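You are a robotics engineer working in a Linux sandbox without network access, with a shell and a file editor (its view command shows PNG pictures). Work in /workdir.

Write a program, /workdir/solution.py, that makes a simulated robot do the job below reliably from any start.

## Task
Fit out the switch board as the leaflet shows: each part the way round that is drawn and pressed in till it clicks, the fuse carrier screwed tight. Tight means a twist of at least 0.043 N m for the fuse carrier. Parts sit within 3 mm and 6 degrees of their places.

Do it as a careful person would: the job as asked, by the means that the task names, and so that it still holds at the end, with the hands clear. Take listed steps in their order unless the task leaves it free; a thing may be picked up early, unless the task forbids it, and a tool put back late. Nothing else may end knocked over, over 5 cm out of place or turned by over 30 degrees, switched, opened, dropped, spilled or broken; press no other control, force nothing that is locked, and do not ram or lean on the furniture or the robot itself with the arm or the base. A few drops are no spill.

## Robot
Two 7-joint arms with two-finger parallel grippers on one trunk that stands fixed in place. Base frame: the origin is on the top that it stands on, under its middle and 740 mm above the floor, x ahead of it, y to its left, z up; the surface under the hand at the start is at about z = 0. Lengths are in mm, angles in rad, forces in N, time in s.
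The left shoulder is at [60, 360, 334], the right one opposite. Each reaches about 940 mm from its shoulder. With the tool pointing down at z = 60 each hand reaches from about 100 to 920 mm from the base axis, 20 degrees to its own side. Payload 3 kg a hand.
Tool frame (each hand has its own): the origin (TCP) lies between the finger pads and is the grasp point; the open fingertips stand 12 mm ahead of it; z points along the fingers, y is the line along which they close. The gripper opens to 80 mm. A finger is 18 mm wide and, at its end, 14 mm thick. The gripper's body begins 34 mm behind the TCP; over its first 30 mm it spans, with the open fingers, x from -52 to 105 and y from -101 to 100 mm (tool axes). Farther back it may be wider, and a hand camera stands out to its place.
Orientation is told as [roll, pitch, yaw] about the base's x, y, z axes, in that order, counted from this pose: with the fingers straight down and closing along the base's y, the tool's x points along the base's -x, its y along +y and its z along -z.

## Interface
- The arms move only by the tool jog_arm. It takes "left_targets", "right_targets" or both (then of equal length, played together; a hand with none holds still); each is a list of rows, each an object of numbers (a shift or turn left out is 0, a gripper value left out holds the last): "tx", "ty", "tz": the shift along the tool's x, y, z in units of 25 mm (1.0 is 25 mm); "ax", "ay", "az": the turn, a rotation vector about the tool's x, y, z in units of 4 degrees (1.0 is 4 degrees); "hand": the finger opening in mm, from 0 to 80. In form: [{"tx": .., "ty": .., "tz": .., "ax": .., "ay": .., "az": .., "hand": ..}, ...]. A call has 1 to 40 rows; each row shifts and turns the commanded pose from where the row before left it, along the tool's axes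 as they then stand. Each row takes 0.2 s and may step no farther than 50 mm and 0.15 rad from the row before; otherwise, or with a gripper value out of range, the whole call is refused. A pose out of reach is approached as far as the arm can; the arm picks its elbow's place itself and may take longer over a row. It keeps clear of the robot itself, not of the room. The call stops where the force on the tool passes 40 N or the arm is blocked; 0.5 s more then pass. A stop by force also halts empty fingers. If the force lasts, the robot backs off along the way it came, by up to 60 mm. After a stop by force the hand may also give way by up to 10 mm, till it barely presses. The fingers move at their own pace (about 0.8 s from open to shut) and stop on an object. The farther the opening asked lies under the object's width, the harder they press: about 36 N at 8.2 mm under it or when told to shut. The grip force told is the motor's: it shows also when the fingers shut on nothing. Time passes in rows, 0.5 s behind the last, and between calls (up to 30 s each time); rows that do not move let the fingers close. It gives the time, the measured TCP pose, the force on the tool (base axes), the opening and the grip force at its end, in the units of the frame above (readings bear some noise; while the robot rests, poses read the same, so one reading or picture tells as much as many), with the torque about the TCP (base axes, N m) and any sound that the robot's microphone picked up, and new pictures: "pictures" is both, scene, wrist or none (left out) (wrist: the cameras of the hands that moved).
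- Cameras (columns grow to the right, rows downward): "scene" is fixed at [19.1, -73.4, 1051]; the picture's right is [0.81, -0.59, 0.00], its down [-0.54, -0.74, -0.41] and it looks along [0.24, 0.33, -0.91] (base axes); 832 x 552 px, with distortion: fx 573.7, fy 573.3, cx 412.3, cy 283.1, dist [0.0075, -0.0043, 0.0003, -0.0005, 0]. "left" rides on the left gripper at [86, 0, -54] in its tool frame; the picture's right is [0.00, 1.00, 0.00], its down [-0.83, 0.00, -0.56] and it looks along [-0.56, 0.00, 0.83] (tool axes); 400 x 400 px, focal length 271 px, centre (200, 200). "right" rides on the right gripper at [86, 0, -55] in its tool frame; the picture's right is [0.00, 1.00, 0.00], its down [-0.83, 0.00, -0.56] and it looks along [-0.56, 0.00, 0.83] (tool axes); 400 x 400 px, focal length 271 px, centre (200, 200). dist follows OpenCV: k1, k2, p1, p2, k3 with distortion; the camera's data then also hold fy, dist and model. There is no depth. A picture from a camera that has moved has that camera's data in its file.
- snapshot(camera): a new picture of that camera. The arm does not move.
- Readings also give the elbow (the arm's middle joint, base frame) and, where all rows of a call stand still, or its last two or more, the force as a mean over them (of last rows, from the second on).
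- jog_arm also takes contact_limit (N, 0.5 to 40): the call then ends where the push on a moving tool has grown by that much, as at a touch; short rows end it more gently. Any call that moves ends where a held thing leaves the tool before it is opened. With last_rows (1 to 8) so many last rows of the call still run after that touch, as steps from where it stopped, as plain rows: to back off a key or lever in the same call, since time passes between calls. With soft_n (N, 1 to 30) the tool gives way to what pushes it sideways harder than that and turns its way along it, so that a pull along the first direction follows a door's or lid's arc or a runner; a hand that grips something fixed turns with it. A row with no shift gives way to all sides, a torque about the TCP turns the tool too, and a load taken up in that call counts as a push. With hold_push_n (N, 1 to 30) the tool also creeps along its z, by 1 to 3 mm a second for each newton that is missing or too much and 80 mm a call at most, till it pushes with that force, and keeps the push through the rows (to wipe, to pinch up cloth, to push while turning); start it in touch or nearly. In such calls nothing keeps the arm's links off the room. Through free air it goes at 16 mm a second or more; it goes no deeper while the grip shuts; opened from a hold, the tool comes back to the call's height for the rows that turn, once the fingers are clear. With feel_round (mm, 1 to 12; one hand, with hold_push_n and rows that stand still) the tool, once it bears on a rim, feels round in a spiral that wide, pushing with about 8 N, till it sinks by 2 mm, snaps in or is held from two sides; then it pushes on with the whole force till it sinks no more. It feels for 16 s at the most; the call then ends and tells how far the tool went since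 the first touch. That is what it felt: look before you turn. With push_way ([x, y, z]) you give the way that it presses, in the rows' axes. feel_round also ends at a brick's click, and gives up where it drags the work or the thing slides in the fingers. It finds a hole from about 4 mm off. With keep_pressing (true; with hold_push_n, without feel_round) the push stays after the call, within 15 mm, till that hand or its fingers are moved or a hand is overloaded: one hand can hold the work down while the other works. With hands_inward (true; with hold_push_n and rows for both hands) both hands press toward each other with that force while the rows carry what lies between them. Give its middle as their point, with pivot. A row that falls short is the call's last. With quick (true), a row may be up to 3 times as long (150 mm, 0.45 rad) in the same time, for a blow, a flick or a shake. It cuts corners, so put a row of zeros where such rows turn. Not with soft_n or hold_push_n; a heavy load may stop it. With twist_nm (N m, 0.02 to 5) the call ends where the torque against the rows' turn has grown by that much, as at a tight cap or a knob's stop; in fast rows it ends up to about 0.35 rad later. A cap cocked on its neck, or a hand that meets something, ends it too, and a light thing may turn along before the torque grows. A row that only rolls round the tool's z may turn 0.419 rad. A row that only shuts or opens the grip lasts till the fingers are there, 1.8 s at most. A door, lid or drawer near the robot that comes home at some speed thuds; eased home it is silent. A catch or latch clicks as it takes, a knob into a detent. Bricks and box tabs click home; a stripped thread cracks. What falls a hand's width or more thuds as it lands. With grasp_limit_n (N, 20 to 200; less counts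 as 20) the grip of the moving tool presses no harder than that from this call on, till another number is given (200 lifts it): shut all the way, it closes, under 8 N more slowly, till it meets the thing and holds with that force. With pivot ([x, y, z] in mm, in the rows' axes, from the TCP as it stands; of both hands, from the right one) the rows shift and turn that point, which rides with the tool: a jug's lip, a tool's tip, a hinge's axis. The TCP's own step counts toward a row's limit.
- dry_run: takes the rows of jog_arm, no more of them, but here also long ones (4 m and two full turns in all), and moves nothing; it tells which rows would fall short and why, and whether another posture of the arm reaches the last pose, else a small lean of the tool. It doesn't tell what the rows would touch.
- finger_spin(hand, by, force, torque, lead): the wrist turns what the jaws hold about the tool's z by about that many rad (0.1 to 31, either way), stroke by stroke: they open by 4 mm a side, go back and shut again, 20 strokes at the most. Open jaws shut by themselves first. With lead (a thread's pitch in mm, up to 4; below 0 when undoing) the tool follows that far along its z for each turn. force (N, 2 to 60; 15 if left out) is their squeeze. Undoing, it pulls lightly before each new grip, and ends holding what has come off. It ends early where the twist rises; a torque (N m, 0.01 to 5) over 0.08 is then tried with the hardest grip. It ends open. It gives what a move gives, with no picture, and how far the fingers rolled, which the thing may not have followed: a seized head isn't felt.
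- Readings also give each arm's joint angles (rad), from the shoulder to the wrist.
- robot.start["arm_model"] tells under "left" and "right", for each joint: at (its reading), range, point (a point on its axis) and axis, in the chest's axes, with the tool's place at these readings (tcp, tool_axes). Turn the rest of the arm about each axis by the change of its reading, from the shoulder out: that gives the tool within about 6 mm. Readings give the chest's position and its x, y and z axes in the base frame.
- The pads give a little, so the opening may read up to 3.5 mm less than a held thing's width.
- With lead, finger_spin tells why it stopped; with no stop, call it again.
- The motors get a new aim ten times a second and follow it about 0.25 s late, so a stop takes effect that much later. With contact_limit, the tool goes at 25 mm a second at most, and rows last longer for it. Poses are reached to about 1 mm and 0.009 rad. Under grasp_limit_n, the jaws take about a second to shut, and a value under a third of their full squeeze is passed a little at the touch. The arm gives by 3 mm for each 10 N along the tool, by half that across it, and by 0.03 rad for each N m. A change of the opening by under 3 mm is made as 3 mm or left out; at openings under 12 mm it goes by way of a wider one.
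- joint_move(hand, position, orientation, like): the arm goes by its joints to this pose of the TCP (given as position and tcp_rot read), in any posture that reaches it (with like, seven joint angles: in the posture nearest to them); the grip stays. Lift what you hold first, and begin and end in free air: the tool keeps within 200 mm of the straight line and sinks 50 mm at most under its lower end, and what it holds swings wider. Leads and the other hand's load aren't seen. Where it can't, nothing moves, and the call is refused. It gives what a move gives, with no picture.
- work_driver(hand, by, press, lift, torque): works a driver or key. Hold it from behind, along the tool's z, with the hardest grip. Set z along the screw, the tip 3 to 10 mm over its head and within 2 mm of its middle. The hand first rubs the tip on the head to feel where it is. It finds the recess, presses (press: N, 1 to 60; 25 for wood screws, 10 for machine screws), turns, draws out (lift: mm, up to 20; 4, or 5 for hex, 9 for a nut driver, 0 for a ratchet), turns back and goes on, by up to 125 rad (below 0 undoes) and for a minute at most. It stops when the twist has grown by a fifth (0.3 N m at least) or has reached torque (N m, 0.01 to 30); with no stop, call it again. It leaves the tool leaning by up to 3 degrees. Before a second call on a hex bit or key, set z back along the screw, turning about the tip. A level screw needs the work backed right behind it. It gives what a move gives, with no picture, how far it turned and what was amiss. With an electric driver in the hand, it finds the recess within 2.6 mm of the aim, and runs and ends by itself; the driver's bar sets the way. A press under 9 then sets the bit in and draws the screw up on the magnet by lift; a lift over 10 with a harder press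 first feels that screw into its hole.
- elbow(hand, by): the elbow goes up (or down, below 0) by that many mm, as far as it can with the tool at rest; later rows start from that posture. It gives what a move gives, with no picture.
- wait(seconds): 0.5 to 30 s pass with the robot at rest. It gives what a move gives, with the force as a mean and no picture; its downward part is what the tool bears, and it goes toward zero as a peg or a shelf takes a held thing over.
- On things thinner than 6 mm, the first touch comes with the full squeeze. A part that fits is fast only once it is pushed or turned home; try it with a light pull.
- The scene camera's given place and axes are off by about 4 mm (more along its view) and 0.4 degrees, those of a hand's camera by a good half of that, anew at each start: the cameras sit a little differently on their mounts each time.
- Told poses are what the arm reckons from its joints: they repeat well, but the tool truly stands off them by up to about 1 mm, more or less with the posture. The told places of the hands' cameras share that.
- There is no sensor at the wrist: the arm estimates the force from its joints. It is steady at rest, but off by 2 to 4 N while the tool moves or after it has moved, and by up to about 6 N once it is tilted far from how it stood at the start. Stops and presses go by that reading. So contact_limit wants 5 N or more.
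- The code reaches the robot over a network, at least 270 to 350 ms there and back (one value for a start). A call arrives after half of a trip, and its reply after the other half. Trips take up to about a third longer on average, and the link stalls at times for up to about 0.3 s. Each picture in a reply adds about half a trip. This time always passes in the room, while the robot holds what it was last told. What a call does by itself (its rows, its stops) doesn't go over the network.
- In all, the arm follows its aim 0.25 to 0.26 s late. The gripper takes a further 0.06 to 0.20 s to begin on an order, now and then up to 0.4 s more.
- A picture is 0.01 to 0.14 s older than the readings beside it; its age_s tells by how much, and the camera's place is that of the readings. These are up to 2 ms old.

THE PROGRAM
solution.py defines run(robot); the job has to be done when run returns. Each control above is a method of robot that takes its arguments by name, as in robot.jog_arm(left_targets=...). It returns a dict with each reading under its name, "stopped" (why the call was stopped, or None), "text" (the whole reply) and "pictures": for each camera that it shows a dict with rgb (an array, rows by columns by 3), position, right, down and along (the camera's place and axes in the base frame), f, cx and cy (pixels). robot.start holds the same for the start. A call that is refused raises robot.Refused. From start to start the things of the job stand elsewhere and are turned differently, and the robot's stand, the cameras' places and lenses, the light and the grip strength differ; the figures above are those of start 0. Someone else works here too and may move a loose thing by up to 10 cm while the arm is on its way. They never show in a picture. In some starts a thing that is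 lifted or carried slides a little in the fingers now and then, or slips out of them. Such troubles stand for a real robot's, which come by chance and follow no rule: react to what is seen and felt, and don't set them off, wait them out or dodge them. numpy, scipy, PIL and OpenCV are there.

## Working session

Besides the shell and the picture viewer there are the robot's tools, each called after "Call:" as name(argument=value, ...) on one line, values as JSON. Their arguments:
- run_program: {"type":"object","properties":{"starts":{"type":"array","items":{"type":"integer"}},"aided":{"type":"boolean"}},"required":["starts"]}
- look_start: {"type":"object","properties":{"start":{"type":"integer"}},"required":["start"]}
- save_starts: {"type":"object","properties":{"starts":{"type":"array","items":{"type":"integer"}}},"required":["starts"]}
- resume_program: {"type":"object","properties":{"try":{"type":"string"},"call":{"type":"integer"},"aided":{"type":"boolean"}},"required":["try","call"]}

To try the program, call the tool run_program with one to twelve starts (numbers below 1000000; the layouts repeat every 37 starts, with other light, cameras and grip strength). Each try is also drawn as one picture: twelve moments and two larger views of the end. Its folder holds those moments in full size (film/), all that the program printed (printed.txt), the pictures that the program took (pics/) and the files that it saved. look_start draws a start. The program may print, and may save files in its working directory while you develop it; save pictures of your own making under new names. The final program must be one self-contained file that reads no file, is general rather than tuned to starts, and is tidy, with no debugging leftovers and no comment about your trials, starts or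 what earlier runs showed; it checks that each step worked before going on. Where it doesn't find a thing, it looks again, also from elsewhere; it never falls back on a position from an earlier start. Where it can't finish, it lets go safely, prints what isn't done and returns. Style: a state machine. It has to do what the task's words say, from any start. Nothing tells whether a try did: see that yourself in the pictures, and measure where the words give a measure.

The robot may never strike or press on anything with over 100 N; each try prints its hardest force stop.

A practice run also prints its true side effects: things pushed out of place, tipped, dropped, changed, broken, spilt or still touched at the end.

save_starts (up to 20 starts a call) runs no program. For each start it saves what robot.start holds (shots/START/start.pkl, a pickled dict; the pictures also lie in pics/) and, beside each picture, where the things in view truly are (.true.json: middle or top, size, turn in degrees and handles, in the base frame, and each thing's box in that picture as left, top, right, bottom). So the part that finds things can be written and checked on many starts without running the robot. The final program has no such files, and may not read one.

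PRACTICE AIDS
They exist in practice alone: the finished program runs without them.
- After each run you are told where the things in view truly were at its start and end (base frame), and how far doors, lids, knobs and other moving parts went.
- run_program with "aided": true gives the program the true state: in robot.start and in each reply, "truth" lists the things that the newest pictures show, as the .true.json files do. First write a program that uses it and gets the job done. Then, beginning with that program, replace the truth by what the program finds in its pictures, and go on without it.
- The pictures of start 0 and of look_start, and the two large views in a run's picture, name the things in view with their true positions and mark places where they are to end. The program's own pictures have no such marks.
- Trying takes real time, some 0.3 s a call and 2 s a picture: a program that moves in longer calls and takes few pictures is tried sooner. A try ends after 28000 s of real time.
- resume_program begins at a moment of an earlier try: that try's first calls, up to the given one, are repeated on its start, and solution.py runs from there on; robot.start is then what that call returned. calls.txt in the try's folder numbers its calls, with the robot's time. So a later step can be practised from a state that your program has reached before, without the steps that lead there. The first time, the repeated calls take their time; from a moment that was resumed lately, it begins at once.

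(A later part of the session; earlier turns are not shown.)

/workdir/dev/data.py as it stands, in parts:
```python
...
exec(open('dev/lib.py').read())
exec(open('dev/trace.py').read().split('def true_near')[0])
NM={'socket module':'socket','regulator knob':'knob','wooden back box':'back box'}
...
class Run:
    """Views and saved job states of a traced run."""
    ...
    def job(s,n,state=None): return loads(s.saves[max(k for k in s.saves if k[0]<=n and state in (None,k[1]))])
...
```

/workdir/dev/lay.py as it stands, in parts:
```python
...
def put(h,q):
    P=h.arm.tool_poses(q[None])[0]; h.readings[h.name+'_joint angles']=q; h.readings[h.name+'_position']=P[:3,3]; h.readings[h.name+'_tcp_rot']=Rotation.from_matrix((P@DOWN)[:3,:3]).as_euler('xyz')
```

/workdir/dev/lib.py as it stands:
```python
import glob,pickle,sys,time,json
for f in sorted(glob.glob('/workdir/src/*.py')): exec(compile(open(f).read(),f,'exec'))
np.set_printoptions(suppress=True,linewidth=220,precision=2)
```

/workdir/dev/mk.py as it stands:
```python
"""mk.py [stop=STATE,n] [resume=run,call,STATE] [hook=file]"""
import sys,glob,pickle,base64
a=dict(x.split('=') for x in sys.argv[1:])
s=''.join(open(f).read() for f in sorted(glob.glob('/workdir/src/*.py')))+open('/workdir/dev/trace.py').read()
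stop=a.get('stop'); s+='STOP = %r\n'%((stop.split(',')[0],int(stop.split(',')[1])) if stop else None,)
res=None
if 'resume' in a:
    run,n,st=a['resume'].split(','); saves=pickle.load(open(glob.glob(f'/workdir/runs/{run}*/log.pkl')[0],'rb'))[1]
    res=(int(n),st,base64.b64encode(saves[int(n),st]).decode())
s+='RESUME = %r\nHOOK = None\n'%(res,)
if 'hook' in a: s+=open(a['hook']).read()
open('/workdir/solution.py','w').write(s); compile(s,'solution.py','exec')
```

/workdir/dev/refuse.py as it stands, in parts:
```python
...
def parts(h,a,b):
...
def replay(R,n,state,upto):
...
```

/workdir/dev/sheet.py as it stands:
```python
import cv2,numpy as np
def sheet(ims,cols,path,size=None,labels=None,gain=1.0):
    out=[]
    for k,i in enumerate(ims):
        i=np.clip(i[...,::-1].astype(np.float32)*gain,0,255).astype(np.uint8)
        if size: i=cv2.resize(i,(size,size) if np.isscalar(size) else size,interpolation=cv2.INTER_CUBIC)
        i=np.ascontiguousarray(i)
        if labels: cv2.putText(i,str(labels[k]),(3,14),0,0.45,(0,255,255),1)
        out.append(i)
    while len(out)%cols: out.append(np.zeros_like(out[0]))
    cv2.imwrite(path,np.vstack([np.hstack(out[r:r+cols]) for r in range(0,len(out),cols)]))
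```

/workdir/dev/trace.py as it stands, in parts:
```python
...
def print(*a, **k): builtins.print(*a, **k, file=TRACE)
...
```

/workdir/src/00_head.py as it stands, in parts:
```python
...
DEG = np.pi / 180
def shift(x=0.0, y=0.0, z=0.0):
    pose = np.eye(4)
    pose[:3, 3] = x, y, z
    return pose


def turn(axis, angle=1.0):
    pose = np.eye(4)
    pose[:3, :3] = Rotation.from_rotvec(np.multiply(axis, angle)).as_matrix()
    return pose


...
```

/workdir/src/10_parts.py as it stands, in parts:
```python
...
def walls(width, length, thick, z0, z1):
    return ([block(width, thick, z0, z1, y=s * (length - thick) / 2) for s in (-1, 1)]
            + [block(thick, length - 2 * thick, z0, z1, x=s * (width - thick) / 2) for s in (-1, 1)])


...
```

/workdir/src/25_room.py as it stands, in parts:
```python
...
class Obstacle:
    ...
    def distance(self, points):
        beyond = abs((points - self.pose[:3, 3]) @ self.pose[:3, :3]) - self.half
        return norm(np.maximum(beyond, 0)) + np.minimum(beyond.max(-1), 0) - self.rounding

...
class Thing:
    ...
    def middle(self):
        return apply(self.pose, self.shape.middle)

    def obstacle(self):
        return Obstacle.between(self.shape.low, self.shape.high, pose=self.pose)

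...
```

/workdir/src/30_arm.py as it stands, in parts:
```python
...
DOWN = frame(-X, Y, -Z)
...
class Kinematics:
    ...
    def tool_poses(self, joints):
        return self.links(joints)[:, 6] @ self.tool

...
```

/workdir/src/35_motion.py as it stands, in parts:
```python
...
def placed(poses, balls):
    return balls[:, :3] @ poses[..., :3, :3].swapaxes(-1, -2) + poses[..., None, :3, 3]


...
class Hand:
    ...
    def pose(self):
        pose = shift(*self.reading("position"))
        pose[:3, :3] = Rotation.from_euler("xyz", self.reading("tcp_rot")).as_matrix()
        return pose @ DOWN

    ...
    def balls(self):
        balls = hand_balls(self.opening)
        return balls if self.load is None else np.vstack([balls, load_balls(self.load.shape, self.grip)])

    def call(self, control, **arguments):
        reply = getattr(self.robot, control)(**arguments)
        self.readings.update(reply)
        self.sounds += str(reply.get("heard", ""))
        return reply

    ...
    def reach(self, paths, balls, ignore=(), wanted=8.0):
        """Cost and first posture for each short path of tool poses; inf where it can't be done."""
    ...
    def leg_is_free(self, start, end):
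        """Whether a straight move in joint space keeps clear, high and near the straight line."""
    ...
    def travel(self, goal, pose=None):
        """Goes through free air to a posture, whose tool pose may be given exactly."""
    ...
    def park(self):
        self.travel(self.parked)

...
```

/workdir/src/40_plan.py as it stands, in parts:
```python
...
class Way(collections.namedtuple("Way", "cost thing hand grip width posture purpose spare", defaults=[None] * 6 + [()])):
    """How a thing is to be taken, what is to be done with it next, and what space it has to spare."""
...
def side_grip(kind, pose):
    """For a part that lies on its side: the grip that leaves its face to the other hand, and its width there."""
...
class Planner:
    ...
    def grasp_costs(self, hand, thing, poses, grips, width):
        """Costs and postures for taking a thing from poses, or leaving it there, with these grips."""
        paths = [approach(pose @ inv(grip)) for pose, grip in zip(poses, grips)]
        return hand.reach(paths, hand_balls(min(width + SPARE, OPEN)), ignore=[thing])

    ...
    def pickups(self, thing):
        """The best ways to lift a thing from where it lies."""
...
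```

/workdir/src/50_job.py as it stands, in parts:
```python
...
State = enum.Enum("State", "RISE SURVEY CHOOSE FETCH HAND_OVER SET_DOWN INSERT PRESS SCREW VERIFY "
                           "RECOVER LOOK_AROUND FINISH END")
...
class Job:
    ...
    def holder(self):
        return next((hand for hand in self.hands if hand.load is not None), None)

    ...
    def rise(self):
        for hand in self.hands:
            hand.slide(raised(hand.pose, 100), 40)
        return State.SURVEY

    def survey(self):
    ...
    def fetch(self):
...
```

```bash
cd /workdir; sed -i "s/split('def true_near')/split('import builtins')/" dev/data.py; python3 dev/refuse.py 017_start21 298; python3 dev/refuse.py 017_start8 448 519 561 563; sed -n '128,142p' runs/017_start8/calls.txt | tr '\n' ';'; grep -A8 "^#140 .*PRESS" runs/017_start8/printed.txt | cut -c1-200
```

```text
(298, 'INSERT')
299 left [ 0.35 -1.22 -0.73  2.36 -0.7   1.82  0.8 ] -> [ 0.42 -1.28 -0.74  2.35 -0.74  1.88  0.85] [249. 630. 450.] [249. 630. 450.] 
     mast L 200@0,0 H 531@12,41 | foot3 L 753@0,0 H 849@9,41 | foot6 L 223@39,1 H 255@0,41 | own LL 137@0,4,0 HL 163@39,1,41 | other 298@0,0,10 | dev 0 sink 0
(448, 'HAND_OVER')
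449 left [ 1.06  0.35 -0.01  2.35  0.01  0.45  1.58] -> [-0.16  0.37  1.05  2.34  1.43  0.22 -2.16] [315. -86.  83.] [420. -70. 180.] 
     mast L 103@0,5 H 204@7,41 | foot3 L 256@0,5 H 168@0,41 | foot6 L 208@35,6 H 308@0,36 | own LL 138@0,4,0 HL 299@39,0,44 | other 227@0,10,1 | dev 27 sink 0
(517, 'HAND_OVER')
520 left [-1.17  0.62  1.15  2.3  -1.43  0.46  0.19] -> [-0.9   1.14  1.3   2.49 -1.38  0.29 -0.16] [623. 323. 163.] [420.   0. 180.] 
     mast L 235@39,0 H 289@39,30 | foot3 L 508@39,5 H 358@39,0 | foot6 L 208@39,1 H 279@39,44 | own LL 128@39,4,0 HL 240@39,0,44 | other 484@39,10,1 | dev 39 sink 19
(561, 'VERIFY')
(563, 'FETCH')
564 left [ 0.35 -1.22 -0.73  2.35 -0.7   1.83  0.8 ] -> [ 0.42 -1.28 -0.74  2.35 -0.75  1.88  0.85] [249. 631. 450.] [249. 631. 450.] 
     mast L 200@0,0 H 532@29,41 | foot3 L 754@0,0 H 850@39,41 | foot6 L 223@39,1 H 255@39,41 | own LL 137@0,4,0 HL 163@39,1,41 | other 184@0,0,13 | dev 0 sink 0
128 243.3 s jog_arm;129 244.4 s jog_arm;130 245.5 s jog_arm;131 246.6 s jog_arm;132 247.6 s jog_arm;133 248.7 s jog_arm;134 249.8 s jog_arm;135 250.8 s jog_arm;136 251.9 s jog_arm;137 252.9 s jog_arm;138 254.7 s jog_arm;139 256.0 s jog_arm;140 257.8 s jog_arm;141 259.3 s jog_arm;142 261.8 s jog_arm;#140 258s PRESS white switch
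   #143 jog_arm stopped in row 10 (right hand): the force on the tool changed by as much as was asked; the {} F [0.5, -1.1, 1.6] w 0.0
   #147 jog_arm None {'heard': 'snap'} F [-1.4, -4.6, 21.7] w 0.0
   pressed again 0.8847957469909034 snap
#149 272s VERIFY white switch
   way 0.3 white switch [ 377. -187.   12.] left HAND_OVER tilt 0 w 40.0 cpu 0.1
#149 272s FETCH white switch
   #154 follow white switch True [ 0.51 -0.79] [-2.17  0.22 -0.17] 0.8 [('white switch', [1.3, 0.2, -0.5], 180.0, 86)]
   #156 follow white switch True [ 0.45 -0.61] [-0.8  -0.06 -0.36] 0.9 [('white switch', [2.1, 0.2, -0.2], 180.0, 86)]
```

```bash
cd /workdir; cat > dev/h2.py <<'E'
def HOOK(job,R):
    job.rise(); job.survey(); rng=np.random.default_rng(1); rec=[]
    def mv(h,q):
        a=h.joints; P=h.arm.tool_poses(q[None])[0]
        try:
            r=h.call('joint_move',hand=h.name,position=P[:3,3].tolist(),orientation=Rotation.from_matrix((P@DOWN)[:3,:3]).as_euler('xyz').tolist(),like=q.tolist()); res=r['stopped'] or 'ok'
        except R.Refused as e: res='refused'
        rec.append((h.name,a,q,h.partner.joints,h.joints,res)); return res
    for h in job.hands:
        h.partner.park(); n=0
        while n<110:
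            x,y=rng.uniform(130,480),rng.uniform(-200,420); tilt=rng.choice([0,0,0,-25,25,45,-45])
            P=shift(x,y,rng.uniform(130,220))@turn(Z,rng.uniform(0,7))@DOWN@turn(Y,tilt*DEG)
            c,q=h.reach([[P]],h.balls(),wanted=25)
            if not c[0]<3.5 or not h.leg_is_free(h.joints,q[0]): continue
            n+=1; a=h.joints
            if mv(h,q[0])=='refused':
                for f in (.25,.5,.75,1):
                    if mv(h,a+(q[0]-a)*f)!='ok': break
        try: h.park()
        except Setback as e: print(e)
    pickle.dump(rec,open('moves.pkl','wb'))
E
python3 dev/mk.py hook=dev/h2.py; python3 - <<'E'
exec(open('/workdir/dev/data.py').read())
for r in ('017_start8','017_start21','016'):
    j=Run(r).job(40); print(j.room.edge,[(o.pose[:3,3].round(),round(np.arctan2(o.pose[1,0],o.pose[0,0])/DEG)) for o in j.room.leaflets])
    print([(*o.pose[:2,3].round().astype(int).tolist(),*(2*o.half[:2]).round().astype(int).tolist()) for o in j.room.clutter])
E
```

```text
508.0 [(array([ 596., 1608.,   84.]), 0), (array([718., 106.,  84.]), -2), (array([ 664., -500.,   84.]), 0)]
[(69, 493, 16, 22), (75, -227, 10, 10), (164, -344, 10, 13), (249, -406, 19, 16), (249, -348, 19, 16), (248, -296, 16, 19), (300, -404, 16, 16), (300, -348, 19, 16), (303, -296, 16, 16), (356, -296, 16, 13), (360, -407, 16, 16), (362, -352, 13, 13), (537, 157, 28, 16), (639, 478, 16, 10)]
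508.0 [(array([ 596., 1608.,   84.]), 0), (array([718., 130.,  84.]), 0), (array([ 661., -500.,   84.]), 0)]
[(99, 186, 19, 22), (244, -299, 16, 19), (246, -408, 19, 16), (246, -353, 16, 16), (297, -408, 19, 16), (298, -350, 16, 19), (300, -296, 16, 16), (357, -408, 13, 16), (356, -298, 13, 13), (358, -354, 13, 13), (650, -180, 13, 13), (646, -155, 22, 13)]
None [(array([606.,   0.,  84.]), 0)]
[]
```

Call:
run_program(starts=[21])

```text
start 21: the program ran to its end; ended at 958 s after 258 calls; force stops 0; side effects: none; picture: runs/018_start21/film.png
truly, at the start (base frame, mm): wooden back box middle [382.0, 201.0, 25.0], turned 84.0 degrees; grid plate middle [402.0, 427.0, 8.0], turned 9.0 degrees; white switch middle [263.0, -20.0, 11.0], turned -88.0 degrees; white switch middle [365.0, 12.0, 11.0], turned 0.0 degrees; white switch middle [458.0, -17.0, 11.0], turned 28.0 degrees; white switch middle [477.0, -254.0, 11.0], turned 48.0 degrees; fan regulator middle [244.0, 61.0, 22.0], turned 40.0 degrees; socket module middle [277.0, -127.0, 16.0], turned -74.0 degrees; red switch middle [196.0, -45.0, 11.0], turned -43.0 degrees; pilot lamp middle [205.0, -121.0, 11.0], turned 44.0 degrees; fuse holder middle [110.0, -130.0, 11.0], turned 75.0 degrees; charging port middle [245.0, 255.0, 11.0], turned -17.0 degrees; fuse carrier middle [106.0, 179.0, 8.0], turned -47.0 degrees; regulator knob middle [159.0, 152.0, 8.0], turned 68.0 degrees; leaflet middle [646.0, 129.0, 133.0], turned -92.0 degrees; drive middle [382.0, 595.0, 58.0], turned -180.0 degrees
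truly, at the end (base frame, mm): wooden back box middle [382.0, 201.0, 25.0], turned 84.0 degrees; grid plate middle [402.0, 427.0, 8.0], turned 9.0 degrees; white switch middle [263.0, -20.0, 11.0], turned -88.0 degrees; white switch middle [365.0, 12.0, 11.0], turned 0.0 degrees; white switch middle [458.0, -17.0, 11.0], turned 28.0 degrees; white switch middle [477.0, -254.0, 11.0], turned 48.0 degrees; fan regulator middle [244.0, 61.0, 22.0], turned 40.0 degrees; socket module middle [277.0, -127.0, 16.0], turned -74.0 degrees; red switch middle [196.0, -45.0, 11.0], turned -43.0 degrees; pilot lamp middle [205.0, -121.0, 11.0], turned 44.0 degrees; fuse holder middle [110.0, -130.0, 11.0], turned 75.0 degrees; charging port middle [245.0, 255.0, 11.0], turned -17.0 degrees; fuse carrier middle [106.0, 179.0, 8.0], turned -47.0 degrees; regulator knob middle [159.0, 152.0, 8.0], turned 68.0 degrees; network card middle [329.0, 694.0, 36.0], turned 180.0 degrees; drive middle [382.0, 595.0, 58.0], turned -180.0 degrees
END #256 958s fitted 0 cpu 15
```

```bash
cd /workdir; cat > tmp/a.py <<'E'
__name__='x'; exec(open('dev/refuse.py').read())
rec=pickle.load(open('runs/018_start21/moves.pkl','rb')); job=Run('018').job(30); HH={h.name:h for h in job.hands}
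print(collections.Counter(r[-1][:20] for r in rec))
for i,(name,a,q,p,e,res) in enumerate(rec):
    h=HH[name]; put(h.partner,p)
    if res!='ok' or abs(e-q).max()>.2:
        print(i,name,res[:10],a,q,e if res=='ok' else '');print('    ',parts(h,a,q))
ok=[r for r in rec if r[-1]=='ok']; print('min |q6| ok',np.sort([abs(r[2][5]) for r in ok])[:8],'max dq',np.sort([abs(r[2]-r[1]).max() for r in ok])[-8:],'max q4',np.sort([r[2][3] for r in ok])[-8:])
E
python3 tmp/a.py | cut -c1-190 | head -60
```

```text
Counter({'ok': 222, 'refused': 2})
50 right ok [-0.26 -0.21  1.19  2.7   1.28  1.05 -2.52] [ 1.22  0.02 -0.74  2.63 -0.8   0.11  1.  ] [ 0.72  0.01 -0.24  2.62 -0.82  0.11  1.  ]
     mast L 123@0,11 H 134@0,57 | foot3 L 167@39,7 H 172@0,36 | foot6 L 326@0,8 H 254@0,47 | own LL 109@0,3,0 HL 169@2,1,36 | other 291@0,13,0 | dev 53 sink 0
87 right ok [ 0.94 -0.26  0.05  2.69  0.02  0.71  1.63] [ 1.29 -0.05 -0.62  2.59 -2.35 -0.53 -1.81] [ 1.03 -0.04 -0.37  2.6  -2.33 -0.54 -1.83]
     mast L 87@0,12 H 112@37,15 | foot3 L 154@26,7 H 151@39,30 | foot6 L 327@0,8 H 228@30,0 | own LL 92@25,2,2 HL 153@39,0,44 | other 275@0,13,0 | dev 124 sink 0
91 right ok [ 0.76 -0.13  0.08  2.6  -0.6   0.81 -1.04] [ 1.05  0.04 -0.2   2.5   0.06  1.39  0.04] [0.73 0.03 0.12 2.5  0.05 1.39 0.05]
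     mast L 129@21,11 H 167@39,29 | foot3 L 199@0,7 H 160@39,41 | foot6 L 312@39,8 H 308@39,36 | own LL 120@0,4,0 HL 193@38,0,41 | other 280@39,13,0 | dev 22 sink 3
94 right ok [-0.39 -0.04  0.9   2.51  0.51  0.96  0.7 ] [ 0.71  0.01  0.    2.48 -0.    0.65  1.38] [ 0.05  0.01  0.66  2.48 -0.    0.65  1.39]
     mast L 172@39,11 H 296@39,41 | foot3 L 257@0,5 H 226@0,15 | foot6 L 362@39,8 H 337@39,41 | own LL 127@0,4,0 HL 231@0,1,30 | other 331@39,13,0 | dev 9 sink 0
116 left ok [ 0.72  0.1  -0.4   2.38  0.39  1.03  0.49] [ 0.51 -0.02 -0.    2.5  -0.    0.66 -1.96] [ 0.71 -0.02 -0.21  2.5  -0.01  0.67 -1.96]
     mast L 198@39,5 H 363@26,0 | foot3 L 498@39,5 H 473@18,0 | foot6 L 258@39,5 H 246@11,41 | own LL 127@39,4,0 HL 278@12,1,41 | other 451@39,10,1 | dev 9 sink 0
175 left refused [ 0.66  0.28 -0.05  1.99  0.15  1.29 -2.91] [ 1.3   0.56  0.    1.74 -0.32  1.58 -0.34] 
     mast L 39@39,5 H 160@39,15 | foot3 L 108@39,5 H 64@39,44 | foot6 L 253@39,1 H 348@18,0 | own LL 155@0,4,0 HL 374@19,2,0 | other 51@39,10,1 | dev 14 sink 0
179 left refused [ 1.15  0.49 -0.03  1.8  -0.2   1.5  -0.98] [ 1.3   0.56  0.    1.74 -0.32  1.58 -0.34] 
     mast L 39@39,5 H 160@39,15 | foot3 L 108@39,5 H 64@39,44 | foot6 L 253@39,1 H 357@0,15 | own LL 162@0,4,0 HL 379@39,3,41 | other 51@39,10,1 | dev 1 sink 0
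180 left ok [ 1.15  0.49 -0.03  1.8  -0.2   1.5  -0.98] [-0.55 -0.05  0.16  2.67  0.25  1.29 -2.98] [-0.28 -0.05 -0.11  2.67  0.24  1.28 -2.97]
     mast L 73@0,5 H 209@0,0 | foot3 L 199@0,5 H 170@0,44 | foot6 L 195@39,7 H 125@39,47 | own LL 113@39,3,0 HL 197@39,0,37 | other 151@0,10,1 | dev 117 sink 0
184 left ok [ 0.19 -0.13  0.12  2.59  0.55  1.34 -2.68] [ 1.3   0.01  0.01  2.68  0.    0.46 -0.8 ] [ 0.89  0.01  0.42  2.68 -0.01  0.46 -0.79]
     mast L 60@39,10 H 46@39,30 | foot3 L 271@39,5 H 180@39,43 | foot6 L 190@39,5 H 154@0,0 | own LL 112@39,3,0 HL 199@0,0,0 | other 223@39,10,1 | dev 46 sink 0
min |q6| ok [0.05 0.1  0.11 0.11 0.11 0.12 0.12 0.12] max dq [4.3  4.4  4.41 4.43 4.83 4.88 4.93 5.04] max q4 [2.77 2.77 2.77 2.77 2.78 2.78 2.78 2.78]
```

```bash
cd /workdir; cat > tmp/a.py <<'E'
__name__='x'; exec(open('dev/refuse.py').read())
V=0
R=Run('017_start21'); replay(R,298,'INSERT',299)
for k in sorted(R.saves):
    if 300<=k[0]<=312 and k[1]=='INSERT': replay(R,*k,k[0]+ (0 if k[0]>309 else 1))
R=Run('017_start8'); print([k for k in sorted(R.saves) if 446<k[0]<452 or 559<k[0]<566])
replay(R,449,'HAND_OVER',449); replay(R,561,'FETCH',561); replay(R,563,'FETCH',564); replay(R,564,'FETCH',564)
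E
python3 tmp/a.py | cut -c1-200
```

```text
300 right [ 0.09  0.36  0.88  2.46  2.56 -0.52 -0.39] -> [ 0.79  0.15  0.33  2.32 -0.06  0.68 -3.45] [ 277. -127.  104.] [282. 110. 181.] 
     mast L 68@39,11 H 174@39,0 | foot3 L 244@0,5 H 128@0,0 | foot6 L 216@37,8 H 134@35,15 | own LL 130@0,4,0 HL 161@0,1,44 | other 176@38,13,0 | dev 135 sink 2
302 right [ 0.07  0.21  0.84  2.44  2.86 -0.57 -0.71] -> [ 0.3   0.49  0.77  2.05  1.14  0.18 -1.94] [ 276. -128.  146.] [416. 204. 210.] 
     mast L 192@0,6 H 187@0,30 | foot3 L 256@39,0 H 126@0,30 | foot6 L 272@39,5 H 219@39,14 | own LL 132@0,4,0 HL 143@0,1,30 | other 260@39,13,0 | dev 79 sink 4
304 right [ 0.04  0.18  0.86  2.45  2.88 -0.57 -0.73] -> [ 0.67  0.4   0.34  2.07  1.52  0.14 -2.16] [ 276. -128.  151.] [452. 151. 180.] 
     mast L 145@39,6 H 187@0,30 | foot3 L 261@39,0 H 125@0,30 | foot6 L 277@39,5 H 262@39,14 | own LL 131@0,4,0 HL 139@0,1,30 | other 271@39,10,0 | dev 59 sink 6
306 right [-0.02  0.17  0.93  2.46  2.88 -0.56 -0.73] -> [ 0.09  0.71  1.13  2.03  0.82  0.38 -1.81] [ 275. -129.  154.] [307. 263. 237.] 
     mast L 193@0,6 H 187@0,30 | foot3 L 243@39,0 H 123@0,30 | foot6 L 248@39,5 H 126@39,89 | own LL 130@0,4,0 HL 133@0,1,30 | other 229@39,13,0 | dev 105 sink 9
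the right arm has no free way
310 right [-0.33  0.14  1.24  2.48  2.88 -0.56 -0.72] -> [ 0.3   0.39  0.74  2.08  1.35  0.14 -2.06] [ 276. -128.  169.] [444. 173. 235.] 
     mast L 185@39,6 H 186@0,30 | foot3 L 261@0,5 H 123@0,30 | foot6 L 296@39,5 H 251@39,14 | own LL 129@0,4,0 HL 118@0,1,30 | other 279@39,10,0 | dev 64 sink 0
311 left [ 0.35 -1.22 -0.73  2.36 -0.7   1.82  0.8 ] -> [ 0.42 -1.28 -0.74  2.35 -0.74  1.88  0.85] [249. 630. 450.] [249. 630. 450.] 
     mast L 200@0,0 H 531@12,41 | foot3 L 753@0,0 H 849@9,41 | foot6 L 223@39,1 H 255@0,41 | own LL 137@0,4,0 HL 163@39,1,41 | other 323@0,0,10 | dev 0 sink 0
312 left [ 0.35 -1.22 -0.73  2.36 -0.7   1.82  0.8 ] -> [ 0.42 -1.28 -0.74  2.35 -0.74  1.88  0.85] [249. 630. 450.] [249. 630. 450.] 
     mast L 200@0,0 H 531@12,41 | foot3 L 753@0,0 H 849@9,41 | foot6 L 223@39,1 H 255@0,41 | own LL 137@0,4,0 HL 163@39,1,41 | other 323@0,0,10 | dev 0 sink 0
313 left [ 0.35 -1.22 -0.73  2.36 -0.7   1.82  0.8 ] -> [ 0.42 -1.28 -0.74  2.35 -0.74  1.88  0.85] [249. 630. 450.] [249. 630. 450.] 
     mast L 200@0,0 H 531@12,41 | foot3 L 753@0,0 H 849@9,41 | foot6 L 223@39,1 H 255@0,41 | own LL 137@0,4,0 HL 163@39,1,41 | other 323@0,0,10 | dev 0 sink 0
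[(448, 'CHOOSE'), (448, 'HAND_OVER'), (448, 'RECOVER'), (449, 'CHOOSE'), (449, 'HAND_OVER'), (449, 'RECOVER'), (450, 'CHOOSE'), (450, 'HAND_OVER'), (561, 'CHOOSE'), (561, 'FETCH'), (561, 'VERIFY'), (5
450 left [ 1.06  0.23 -0.01  2.35  0.    0.56  1.58] -> [ 1.69  0.3  -0.89  2.34  1.72  0.69 -2.16] [314. -86. 133.] [420. -70. 180.] 
     mast L 92@39,5 H 204@7,41 | foot3 L 267@0,5 H 167@0,41 | foot6 L 209@35,6 H 302@24,41 | own LL 137@0,4,0 HL 292@39,1,44 | other 224@0,10,1 | dev 31 sink 6
562 left [ 0.35 -1.22 -0.73  2.35 -0.7   1.83  0.8 ] -> [ 0.42 -1.28 -0.74  2.35 -0.75  1.88  0.85] [249. 631. 450.] [249. 631. 450.] 
     mast L 200@0,0 H 532@29,41 | foot3 L 754@0,0 H 850@39,41 | foot6 L 223@39,1 H 255@39,41 | own LL 137@0,4,0 HL 163@39,1,41 | other 178@0,0,13 | dev 0 sink 0
565 right [ 0.96  0.39  0.06  1.91 -0.03  0.83 -0.69] -> [ 0.8   0.8   0.57  1.7  -0.56  0.81 -3.11] [386. 175. 192.] [240. 284.  84.] 
     mast L 102@17,6 H 262@39,30 | foot3 L 233@39,0 H 434@10,36 | foot6 L 63@39,8 H 2@39,30 | own LL 158@0,4,0 HL 444@0,4,44 | other 66@39,13,0 | dev 15 sink 0
565 left [ 0.35 -1.22 -0.73  2.35 -0.7   1.83  0.8 ] -> [ 0.42 -1.28 -0.74  2.35 -0.75  1.88  0.85] [249. 631. 450.] [249. 631. 450.] 
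     mast L 200@0,0 H 532@29,41 | foot3 L 754@0,0 H 850@39,41 | foot6 L 223@39,1 H 255@39,41 | own LL 137@0,4,0 HL 163@39,1,41 | other 184@0,0,13 | dev 0 sink 0
```

```bash
cd /workdir; cat > dev/h3.py <<'E'
def HOOK(job,R):
    job.rise(); job.survey(); rng=np.random.default_rng(1); rec=[]
    def mv(h,q,tag=''):
        a=h.joints; P=h.arm.tool_poses(q[None])[0]
        try:
            r=h.call('joint_move',hand=h.name,position=P[:3,3].tolist(),orientation=Rotation.from_matrix((P@DOWN)[:3,:3]).as_euler('xyz').tolist(),like=q.tolist()); res=r['stopped'] or 'ok'
        except R.Refused as e: res='refused'
        rec.append((h.name,a,q,h.partner.joints,h.joints,res,tag)); return res
    A=np.array
    legs=[(A([1.06,.23,-.01,2.35,0,.56,1.58]),A([1.69,.3,-.89,2.34,1.72,.69,-2.16])),(A([1.06,.23,-.01,2.35,0,.56,1.58]),A([-.16,.37,1.05,2.34,1.43,.22,-2.16]))]
    h=[x for x in job.hands if x.name=='left'][0]; h.partner.park()
    def known(tag):
        for a,b in legs:
            h.travel(a)
            if mv(h,b,tag)=='refused':
                for f in (.25,.5,.75,1):
                    if mv(h,a+(b-a)*f,tag+' part')!='ok': break
    known('empty')
    th=[t for t in job.room.things if t.kind=='white switch' and t.middle[0]>440 and t.middle[1]>-100][0]
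    job.way=[w for w in job.planner.pickups(th) if w.hand is h][:1] or None
    if not job.way:
        g,w=side_grip(th.kind,th.pose); c,q=job.planner.grasp_costs(h,th,[th.pose],[g],w); job.way=[Way(0,th,h,g,w,q[0],State.SET_DOWN)]
    job.way=job.way[0]; job.fetch(); print('load',h.load); known('load'); n=0
    while n<70:
        x,y=rng.uniform(200,480),rng.uniform(-200,420); tilt=rng.choice([0,0,0,-25,25,45,-45])
        P=shift(x,y,rng.uniform(85,200))@turn(Z,rng.uniform(0,7))@DOWN@turn(Y,tilt*DEG)
        c,q=h.reach([[P]],h.balls(),wanted=25)
        if not c[0]<2.5 or not h.leg_is_free(h.joints,q[0]): continue
        n+=1; a=h.joints
        if mv(h,q[0])=='refused':
            for f in (.25,.5,.75,1):
                if mv(h,a+(q[0]-a)*f,'part')!='ok': break
    pickle.dump(rec,open('moves.pkl','wb'))
E
python3 dev/mk.py hook=dev/h3.py
```

```text
(no output)
```

Call:
run_program(starts=[21], aided=true)

```text
start 21: the program ran to its end; ended at 126 s after 49 calls; force stops 0; side effects: sb switch3 is still touched; picture: runs/019_start21/film.png
truly, at the start (base frame, mm): wooden back box middle [382.0, 201.0, 25.0], turned 84.0 degrees; grid plate middle [402.0, 427.0, 8.0], turned 9.0 degrees; white switch middle [263.0, -20.0, 11.0], turned -88.0 degrees; white switch middle [365.0, 12.0, 11.0], turned 0.0 degrees; white switch middle [458.0, -17.0, 11.0], turned 28.0 degrees; white switch middle [477.0, -254.0, 11.0], turned 48.0 degrees; fan regulator middle [244.0, 61.0, 22.0], turned 40.0 degrees; socket module middle [277.0, -127.0, 16.0], turned -74.0 degrees; red switch middle [196.0, -45.0, 11.0], turned -43.0 degrees; pilot lamp middle [205.0, -121.0, 11.0], turned 44.0 degrees; fuse holder middle [110.0, -130.0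, 11.0], turned 75.0 degrees; charging port middle [245.0, 255.0, 11.0], turned -17.0 degrees; fuse carrier middle [106.0, 179.0, 8.0], turned -47.0 degrees; regulator knob middle [159.0, 152.0, 8.0], turned 68.0 degrees; leaflet middle [646.0, 129.0, 133.0], turned -92.0 degrees; drive middle [382.0, 595.0, 58.0], turned -180.0 degrees
truly, at the end (base frame, mm): wooden back box middle [382.0, 201.0, 25.0], turned 84.0 degrees; grid plate middle [402.0, 427.0, 8.0], turned 9.0 degrees; white switch middle [263.0, -20.0, 11.0], turned -88.0 degrees; white switch middle [365.0, 12.0, 11.0], turned 0.0 degrees; white switch middle [420.0, -75.0, 176.0], turned 91.0 degrees; white switch middle [477.0, -254.0, 11.0], turned 48.0 degrees; fan regulator middle [244.0, 61.0, 22.0], turned 40.0 degrees; socket module middle [277.0, -127.0, 16.0], turned -74.0 degrees; red switch middle [196.0, -45.0, 11.0], turned -43.0 degrees; pilot lamp middle [205.0, -121.0, 11.0], turned 44.0 degrees; fuse holder middle [110.0, -130.0, 11.0], turned 75.0 degrees; fuse carrier middle [106.0, 179.0, 8.0], turned -47.0 degrees; key cap middle [356.0, -295.0, 7.0], turned -113.0 degrees; key cap middle [303.0, -294.0, 7.0], turned 158.0 degrees; leaflet middle [646.0, 129.0, 133.0], turned -92.0 degrees; key cap middle [249.0, -296.0, 7.0], turned -78.0 degrees
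Traceback (most recent call last):
  File "solution.py", line 1215, in travel
    reply = self.call("joint_move", hand=self.name, position=aim[:3, 3].tolist(),
  File "solution.py", line 1084, in call
    reply = getattr(self.robot, control)(**arguments)
  File "solution.py", line 1996, in call
    r = getattr(s.r, name)(**kw)
Refused: it found no way there; nothing moved

During handling of the above exception, another exception occurred:

Traceback (most recent call last):
  File "solution.py", line 2064, in run
    HOOK(job, R) if HOOK else job.work()
    ~~~~^^^^^^^^
  File "solution.py", line 2097, in HOOK
    job.way=job.way[0]; job.fetch(); print('load',h.load); known('load'); n=0
                                                           ~~~~~^^^^^^^^
  File "solution.py", line 2088, in known
    h.travel(a)
    ~~~~~~~~^^^
  File "solution.py", line 1218, in travel
    raise Setback(f"the {self.name} arm refused a move: {refusal}")
<run_path>.Setback: the left arm refused a move: it found no way there; nothing moved
END #47 126s fitted 0 cpu 11
```

```bash
cd /workdir; cat > tmp/a.py <<'E'
__name__='x'; exec(open('dev/refuse.py').read())
rec=pickle.load(open('runs/019_start21/moves.pkl','rb')); job=Run('019').job(30); HH={h.name:h for h in job.hands}
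print(collections.Counter(r[-2][:20] for r in rec))
for i,(name,a,q,p,e,res,tag) in enumerate(rec):
    h=HH[name]; put(h.partner,p)
    if res!='ok' or tag:
        print(i,tag,res[:10],a,q);
        if res!='ok': print('    ',parts(h,a,q))
E
python3 tmp/a.py | cut -c1-190 | head -50; tail -3 runs/019*/trace.txt | cut -c1-200
```

```text
<run_path>.Setback: the left arm refused a move: it found no way there; nothing moved

END #47 126s fitted 0 cpu 11Traceback (most recent call last):
  File "/workdir/tmp/a.py", line 2, in <module>
    rec=pickle.load(open('runs/019_start21/moves.pkl','rb')); job=Run('019').job(30); HH={h.name:h for h in job.hands}
                    ~~~~^^^^^^^^^^^^^^^^^^^^^^^^^^^^^^^^^^^
FileNotFoundError: [Errno 2] No such file or directory: 'runs/019_start21/moves.pkl'
```

```bash
cd /workdir; python3 - <<'E'
s=open('dev/h3.py').read()
s=s.replace("            h.travel(a)\n","""            if abs(h.joints-a).max()<4 and h.leg_is_free(h.joints,a) and mv(h,a,tag+' back')=='refused':
                c=h.joints
                for f in (.25,.5,.75,1): mv(h,c+(a-c)*f,tag+' back part')
            h.travel(a)
""").replace("    known('empty')\n","").replace("known('load'); n=0","n=0\n    try: known('load')\n    except Setback as e: print(e)")
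open('dev/h3.py','w').write(s)
E
python3 dev/mk.py hook=dev/h3.py
```

```text
(no output)
```

Call:
run_program(starts=[21], aided=true)

```text
start 21: the program ran to its end; ended at 392 s after 129 calls; force stops 0; side effects: sb switch3 is still touched; picture: runs/020_start21/film.png
truly, at the start (base frame, mm): wooden back box middle [382.0, 201.0, 25.0], turned 84.0 degrees; grid plate middle [402.0, 427.0, 8.0], turned 9.0 degrees; white switch middle [263.0, -20.0, 11.0], turned -88.0 degrees; white switch middle [365.0, 12.0, 11.0], turned 0.0 degrees; white switch middle [458.0, -17.0, 11.0], turned 28.0 degrees; white switch middle [477.0, -254.0, 11.0], turned 48.0 degrees; fan regulator middle [244.0, 61.0, 22.0], turned 40.0 degrees; socket module middle [277.0, -127.0, 16.0], turned -74.0 degrees; red switch middle [196.0, -45.0, 11.0], turned -43.0 degrees; pilot lamp middle [205.0, -121.0, 11.0], turned 44.0 degrees; fuse holder middle [110.0, -130.0, 11.0], turned 75.0 degrees; charging port middle [245.0, 255.0, 11.0], turned -17.0 degrees; fuse carrier middle [106.0, 179.0, 8.0], turned -47.0 degrees; regulator knob middle [159.0, 152.0, 8.0], turned 68.0 degrees; leaflet middle [646.0, 129.0, 133.0], turned -92.0 degrees; drive middle [382.0, 595.0, 58.0], turned -180.0 degrees
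truly, at the end (base frame, mm): wooden back box middle [382.0, 201.0, 25.0], turned 84.0 degrees; grid plate middle [402.0, 427.0, 8.0], turned 9.0 degrees; white switch middle [263.0, -20.0, 11.0], turned -88.0 degrees; white switch middle [365.0, 12.0, 11.0], turned 0.0 degrees; white switch middle [219.0, -2.0, 169.0], turned -35.0 degrees; white switch middle [477.0, -254.0, 11.0], turned 48.0 degrees; fan regulator middle [244.0, 61.0, 22.0], turned 40.0 degrees; red switch middle [196.0, -45.0, 11.0], turned -43.0 degrees; pilot lamp middle [205.0, -121.0, 11.0], turned 44.0 degrees; fuse holder middle [110.0, -130.0, 11.0], turned 75.0 degrees; fuse carrier middle [106.0, 179.0, 8.0], turned -47.0 degrees; regulator knob middle [159.0, 152.0, 8.0], turned 68.0 degrees; key cap middle [249.0, -296.0, 7.0], turned -78.0 degrees; key cap middle [303.0, -294.0, 7.0], turned 158.0 degrees; key cap middle [356.0, -295.0, 7.0], turned -113.0 degrees; key cap middle [249.0, -349.0, 7.0], turned 8.0 degrees
END #125 392s fitted 0 cpu 13
```

```bash
cd /workdir; sed -i 's/019/020/g' tmp/a.py; python3 tmp/a.py | cut -c1-190 | grep -v "part ok" | head -50; tail -3 runs/020*/trace.txt | cut -c1-200
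```

```text
Counter({'ok': 86, 'refused': 4})
0 load back ok [ 0.71  0.41  0.04  2.22 -0.04  0.51 -1.87] [ 1.06  0.23 -0.01  2.35  0.    0.56  1.58]
1 load refused [ 1.07  0.23 -0.02  2.35 -0.    0.56  1.58] [ 1.69  0.3  -0.89  2.34  1.72  0.69 -2.16]
     mast L 91@39,5 H 205@7,41 | foot3 L 267@0,5 H 168@0,41 | foot6 L 208@35,6 H 302@24,41 | own LL 137@0,4,0 HL 292@39,1,44 | other 224@0,10,1 | dev 31 sink 6
6 load back refused [ 1.63  0.28 -0.82  2.34  1.71  0.66 -2.16] [ 1.06  0.23 -0.01  2.35  0.    0.56  1.58]
     mast L 98@0,5 H 206@32,41 | foot3 L 268@39,5 H 167@39,41 | foot6 L 209@4,6 H 305@15,41 | own LL 137@39,4,0 HL 294@0,1,44 | other 225@39,10,1 | dev 26 sink 3
11 load refused [ 1.06  0.23 -0.01  2.35  0.    0.56  1.57] [-0.16  0.37  1.05  2.34  1.43  0.22 -2.16]
     mast L 122@0,5 H 205@7,41 | foot3 L 268@0,5 H 168@0,41 | foot6 L 208@37,6 H 311@0,36 | own LL 137@0,4,0 HL 298@39,0,44 | other 225@0,10,1 | dev 30 sink 4
73  refused [ 0.91  0.38  0.06  2.13  0.19  1.41 -2.96] [ 1.12  0.4  -0.25  2.08 -0.58  0.58  1.65]
     mast L 102@39,5 H 189@0,57 | foot3 L 280@0,5 H 202@0,36 | foot6 L 262@39,0 H 282@0,47 | own LL 149@0,4,0 HL 347@7,1,0 | other 244@0,10,1 | dev 39 sink 16
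load <<run_path>.Thing object at 0x7f2c8d308360>
   #123 POSTURE [ 0.85 -0.03 -1.07  2.59  0.92  1.   -2.46] [0.529, -0.024, -0.75, 2.594, 0.929, 1.011, -2.47]
END #125 392s fitted 0 cpu 13
```

```bash
cd /workdir
cat > tmp/a.py <<'E'
__name__='x'; exec(open('dev/refuse.py').read())
R=Run('017_start8'); V=1; replay(R,517,'HAND_OVER',519)
job=R.job(517,'HAND_OVER'); h=job.holder
a,b=np.array([-1.17,0.62,1.15,2.3,-1.43,0.46,0.19]),np.array([-0.9,1.14,1.3,2.49,-1.38,0.29,-0.16])
q=a+(b-a)*np.linspace(0,1,8)[:,None]; P=h.arm.tool_poses(q); hb=h.balls(); H=placed(P,hb); L=h.arm.balls(q)
print(P[0].round(2)); print(L[0,5:].round())
for name,obs in (('leaf',job.room.leaflets),('wall',job.room.walls[:1]),('things',[t.obstacle() for t in job.room.things])):
    print(name,np.min([o.distance(H)-hb[:,3] for o in obs],0).min(1),np.min([o.distance(L)-h.arm.ball_radius for o in obs],0).min(1))
j=R.job(520,'RECOVER'); print(j.holder.pose[:3,3],j.holder.joints)
E
python3 tmp/a.py | cut -c1-200; grep "^ *#520" runs/017_start8/printed.txt | cut -c1-700; sed -n '517,522p' runs/017_start8/calls.txt
```

```text
518 left [ 0.93  0.45 -0.07  2.17  0.06  0.52  1.82] -> [-0.1  -0.31  0.63  2.66 -1.3   0.83  0.93] [426. -66.  83.] [492. 234. 281.] 
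     mast L 121@0,5 H 297@39,44 | foot3 L 317@0,5 H 263@0,41 | foot6 L 224@39,5 H 226@39,41 | own LL 114@39,3,0 HL 224@39,0,44 | other 293@0,10,1 | dev 21 sink 0
519 left [-0.1  -0.31  0.63  2.66 -1.3   0.83  0.93] -> [-1.17  0.62  1.15  2.3  -1.43  0.46  0.19] [492. 234. 281.] [623. 323. 163.] 
     mast L 168@2,5 H 297@0,44 | foot3 L 488@0,5 H 440@0,44 | foot6 L 224@0,5 H 226@0,41 | own LL 114@0,3,0 HL 224@0,0,44 | other 429@0,5,6 | dev 60 sink 18
520 left [-1.17  0.62  1.15  2.3  -1.43  0.46  0.19] -> [-0.9   1.14  1.3   2.49 -1.38  0.29 -0.16] [623. 323. 163.] [420.   0. 180.] 
     mast L 235@39,0 H 289@39,30 | foot3 L 508@39,5 H 358@39,0 | foot6 L 208@39,1 H 279@39,44 | own LL 128@39,4,0 HL 240@39,0,44 | other 484@39,10,1 | dev 39 sink 19
[[ -0.58   0.7    0.42 624.72]
 [  0.77   0.64  -0.   325.92]
 [ -0.27   0.32  -0.91 163.42]
 [  0.     0.     0.     1.  ]]
[[216. 483. 598.]
 [207. 567. 545.]
 [293. 546. 592.]
 [333. 518. 541.]
 [373. 491. 491.]
 [499. 404. 333.]
 [463. 501. 474.]
 [509. 469. 416.]
 [554. 438. 359.]]
leaf [ 21.43  24.26  35.23  47.05  62.24  82.98 109.09 139.91] [153.44 171.39 154.13 144.71 143.67 147.05 153.8  163.73]
wall [ 40.01  50.08  65.15  84.91 108.93 136.68 167.55 198.02] [118.57 121.46 127.2  135.76 147.04 160.9  177.14 195.55]
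things [148.54 117.62  94.8   81.57  76.65  62.91  56.64  60.94] [261.95 235.35 206.69 181.   159.38 143.04 133.1  129.59]
[609.8 286.7 156.6] [-1.1   0.6   1.11  2.33 -1.44  0.36  0.2 ]
   #520 POSTURE [-0.9   1.14  1.3   2.49 -1.38  0.29 -0.16] [-1.101, 0.599, 1.108, 2.334, -1.435, 0.363, 0.201]
   #520 joint_move stopped (left hand): the force on the tool passed its limit at 40 N (the readings are from {} F [1.9, 0.2, -2.8] w 40.0
#520 939s RECOVER charging port
517 929.1 s jog_arm
518 934.2 s joint_move
519 937.4 s joint_move
520 938.7 s joint_move
521 940.4 s jog_arm
522 943.2 s joint_move
```

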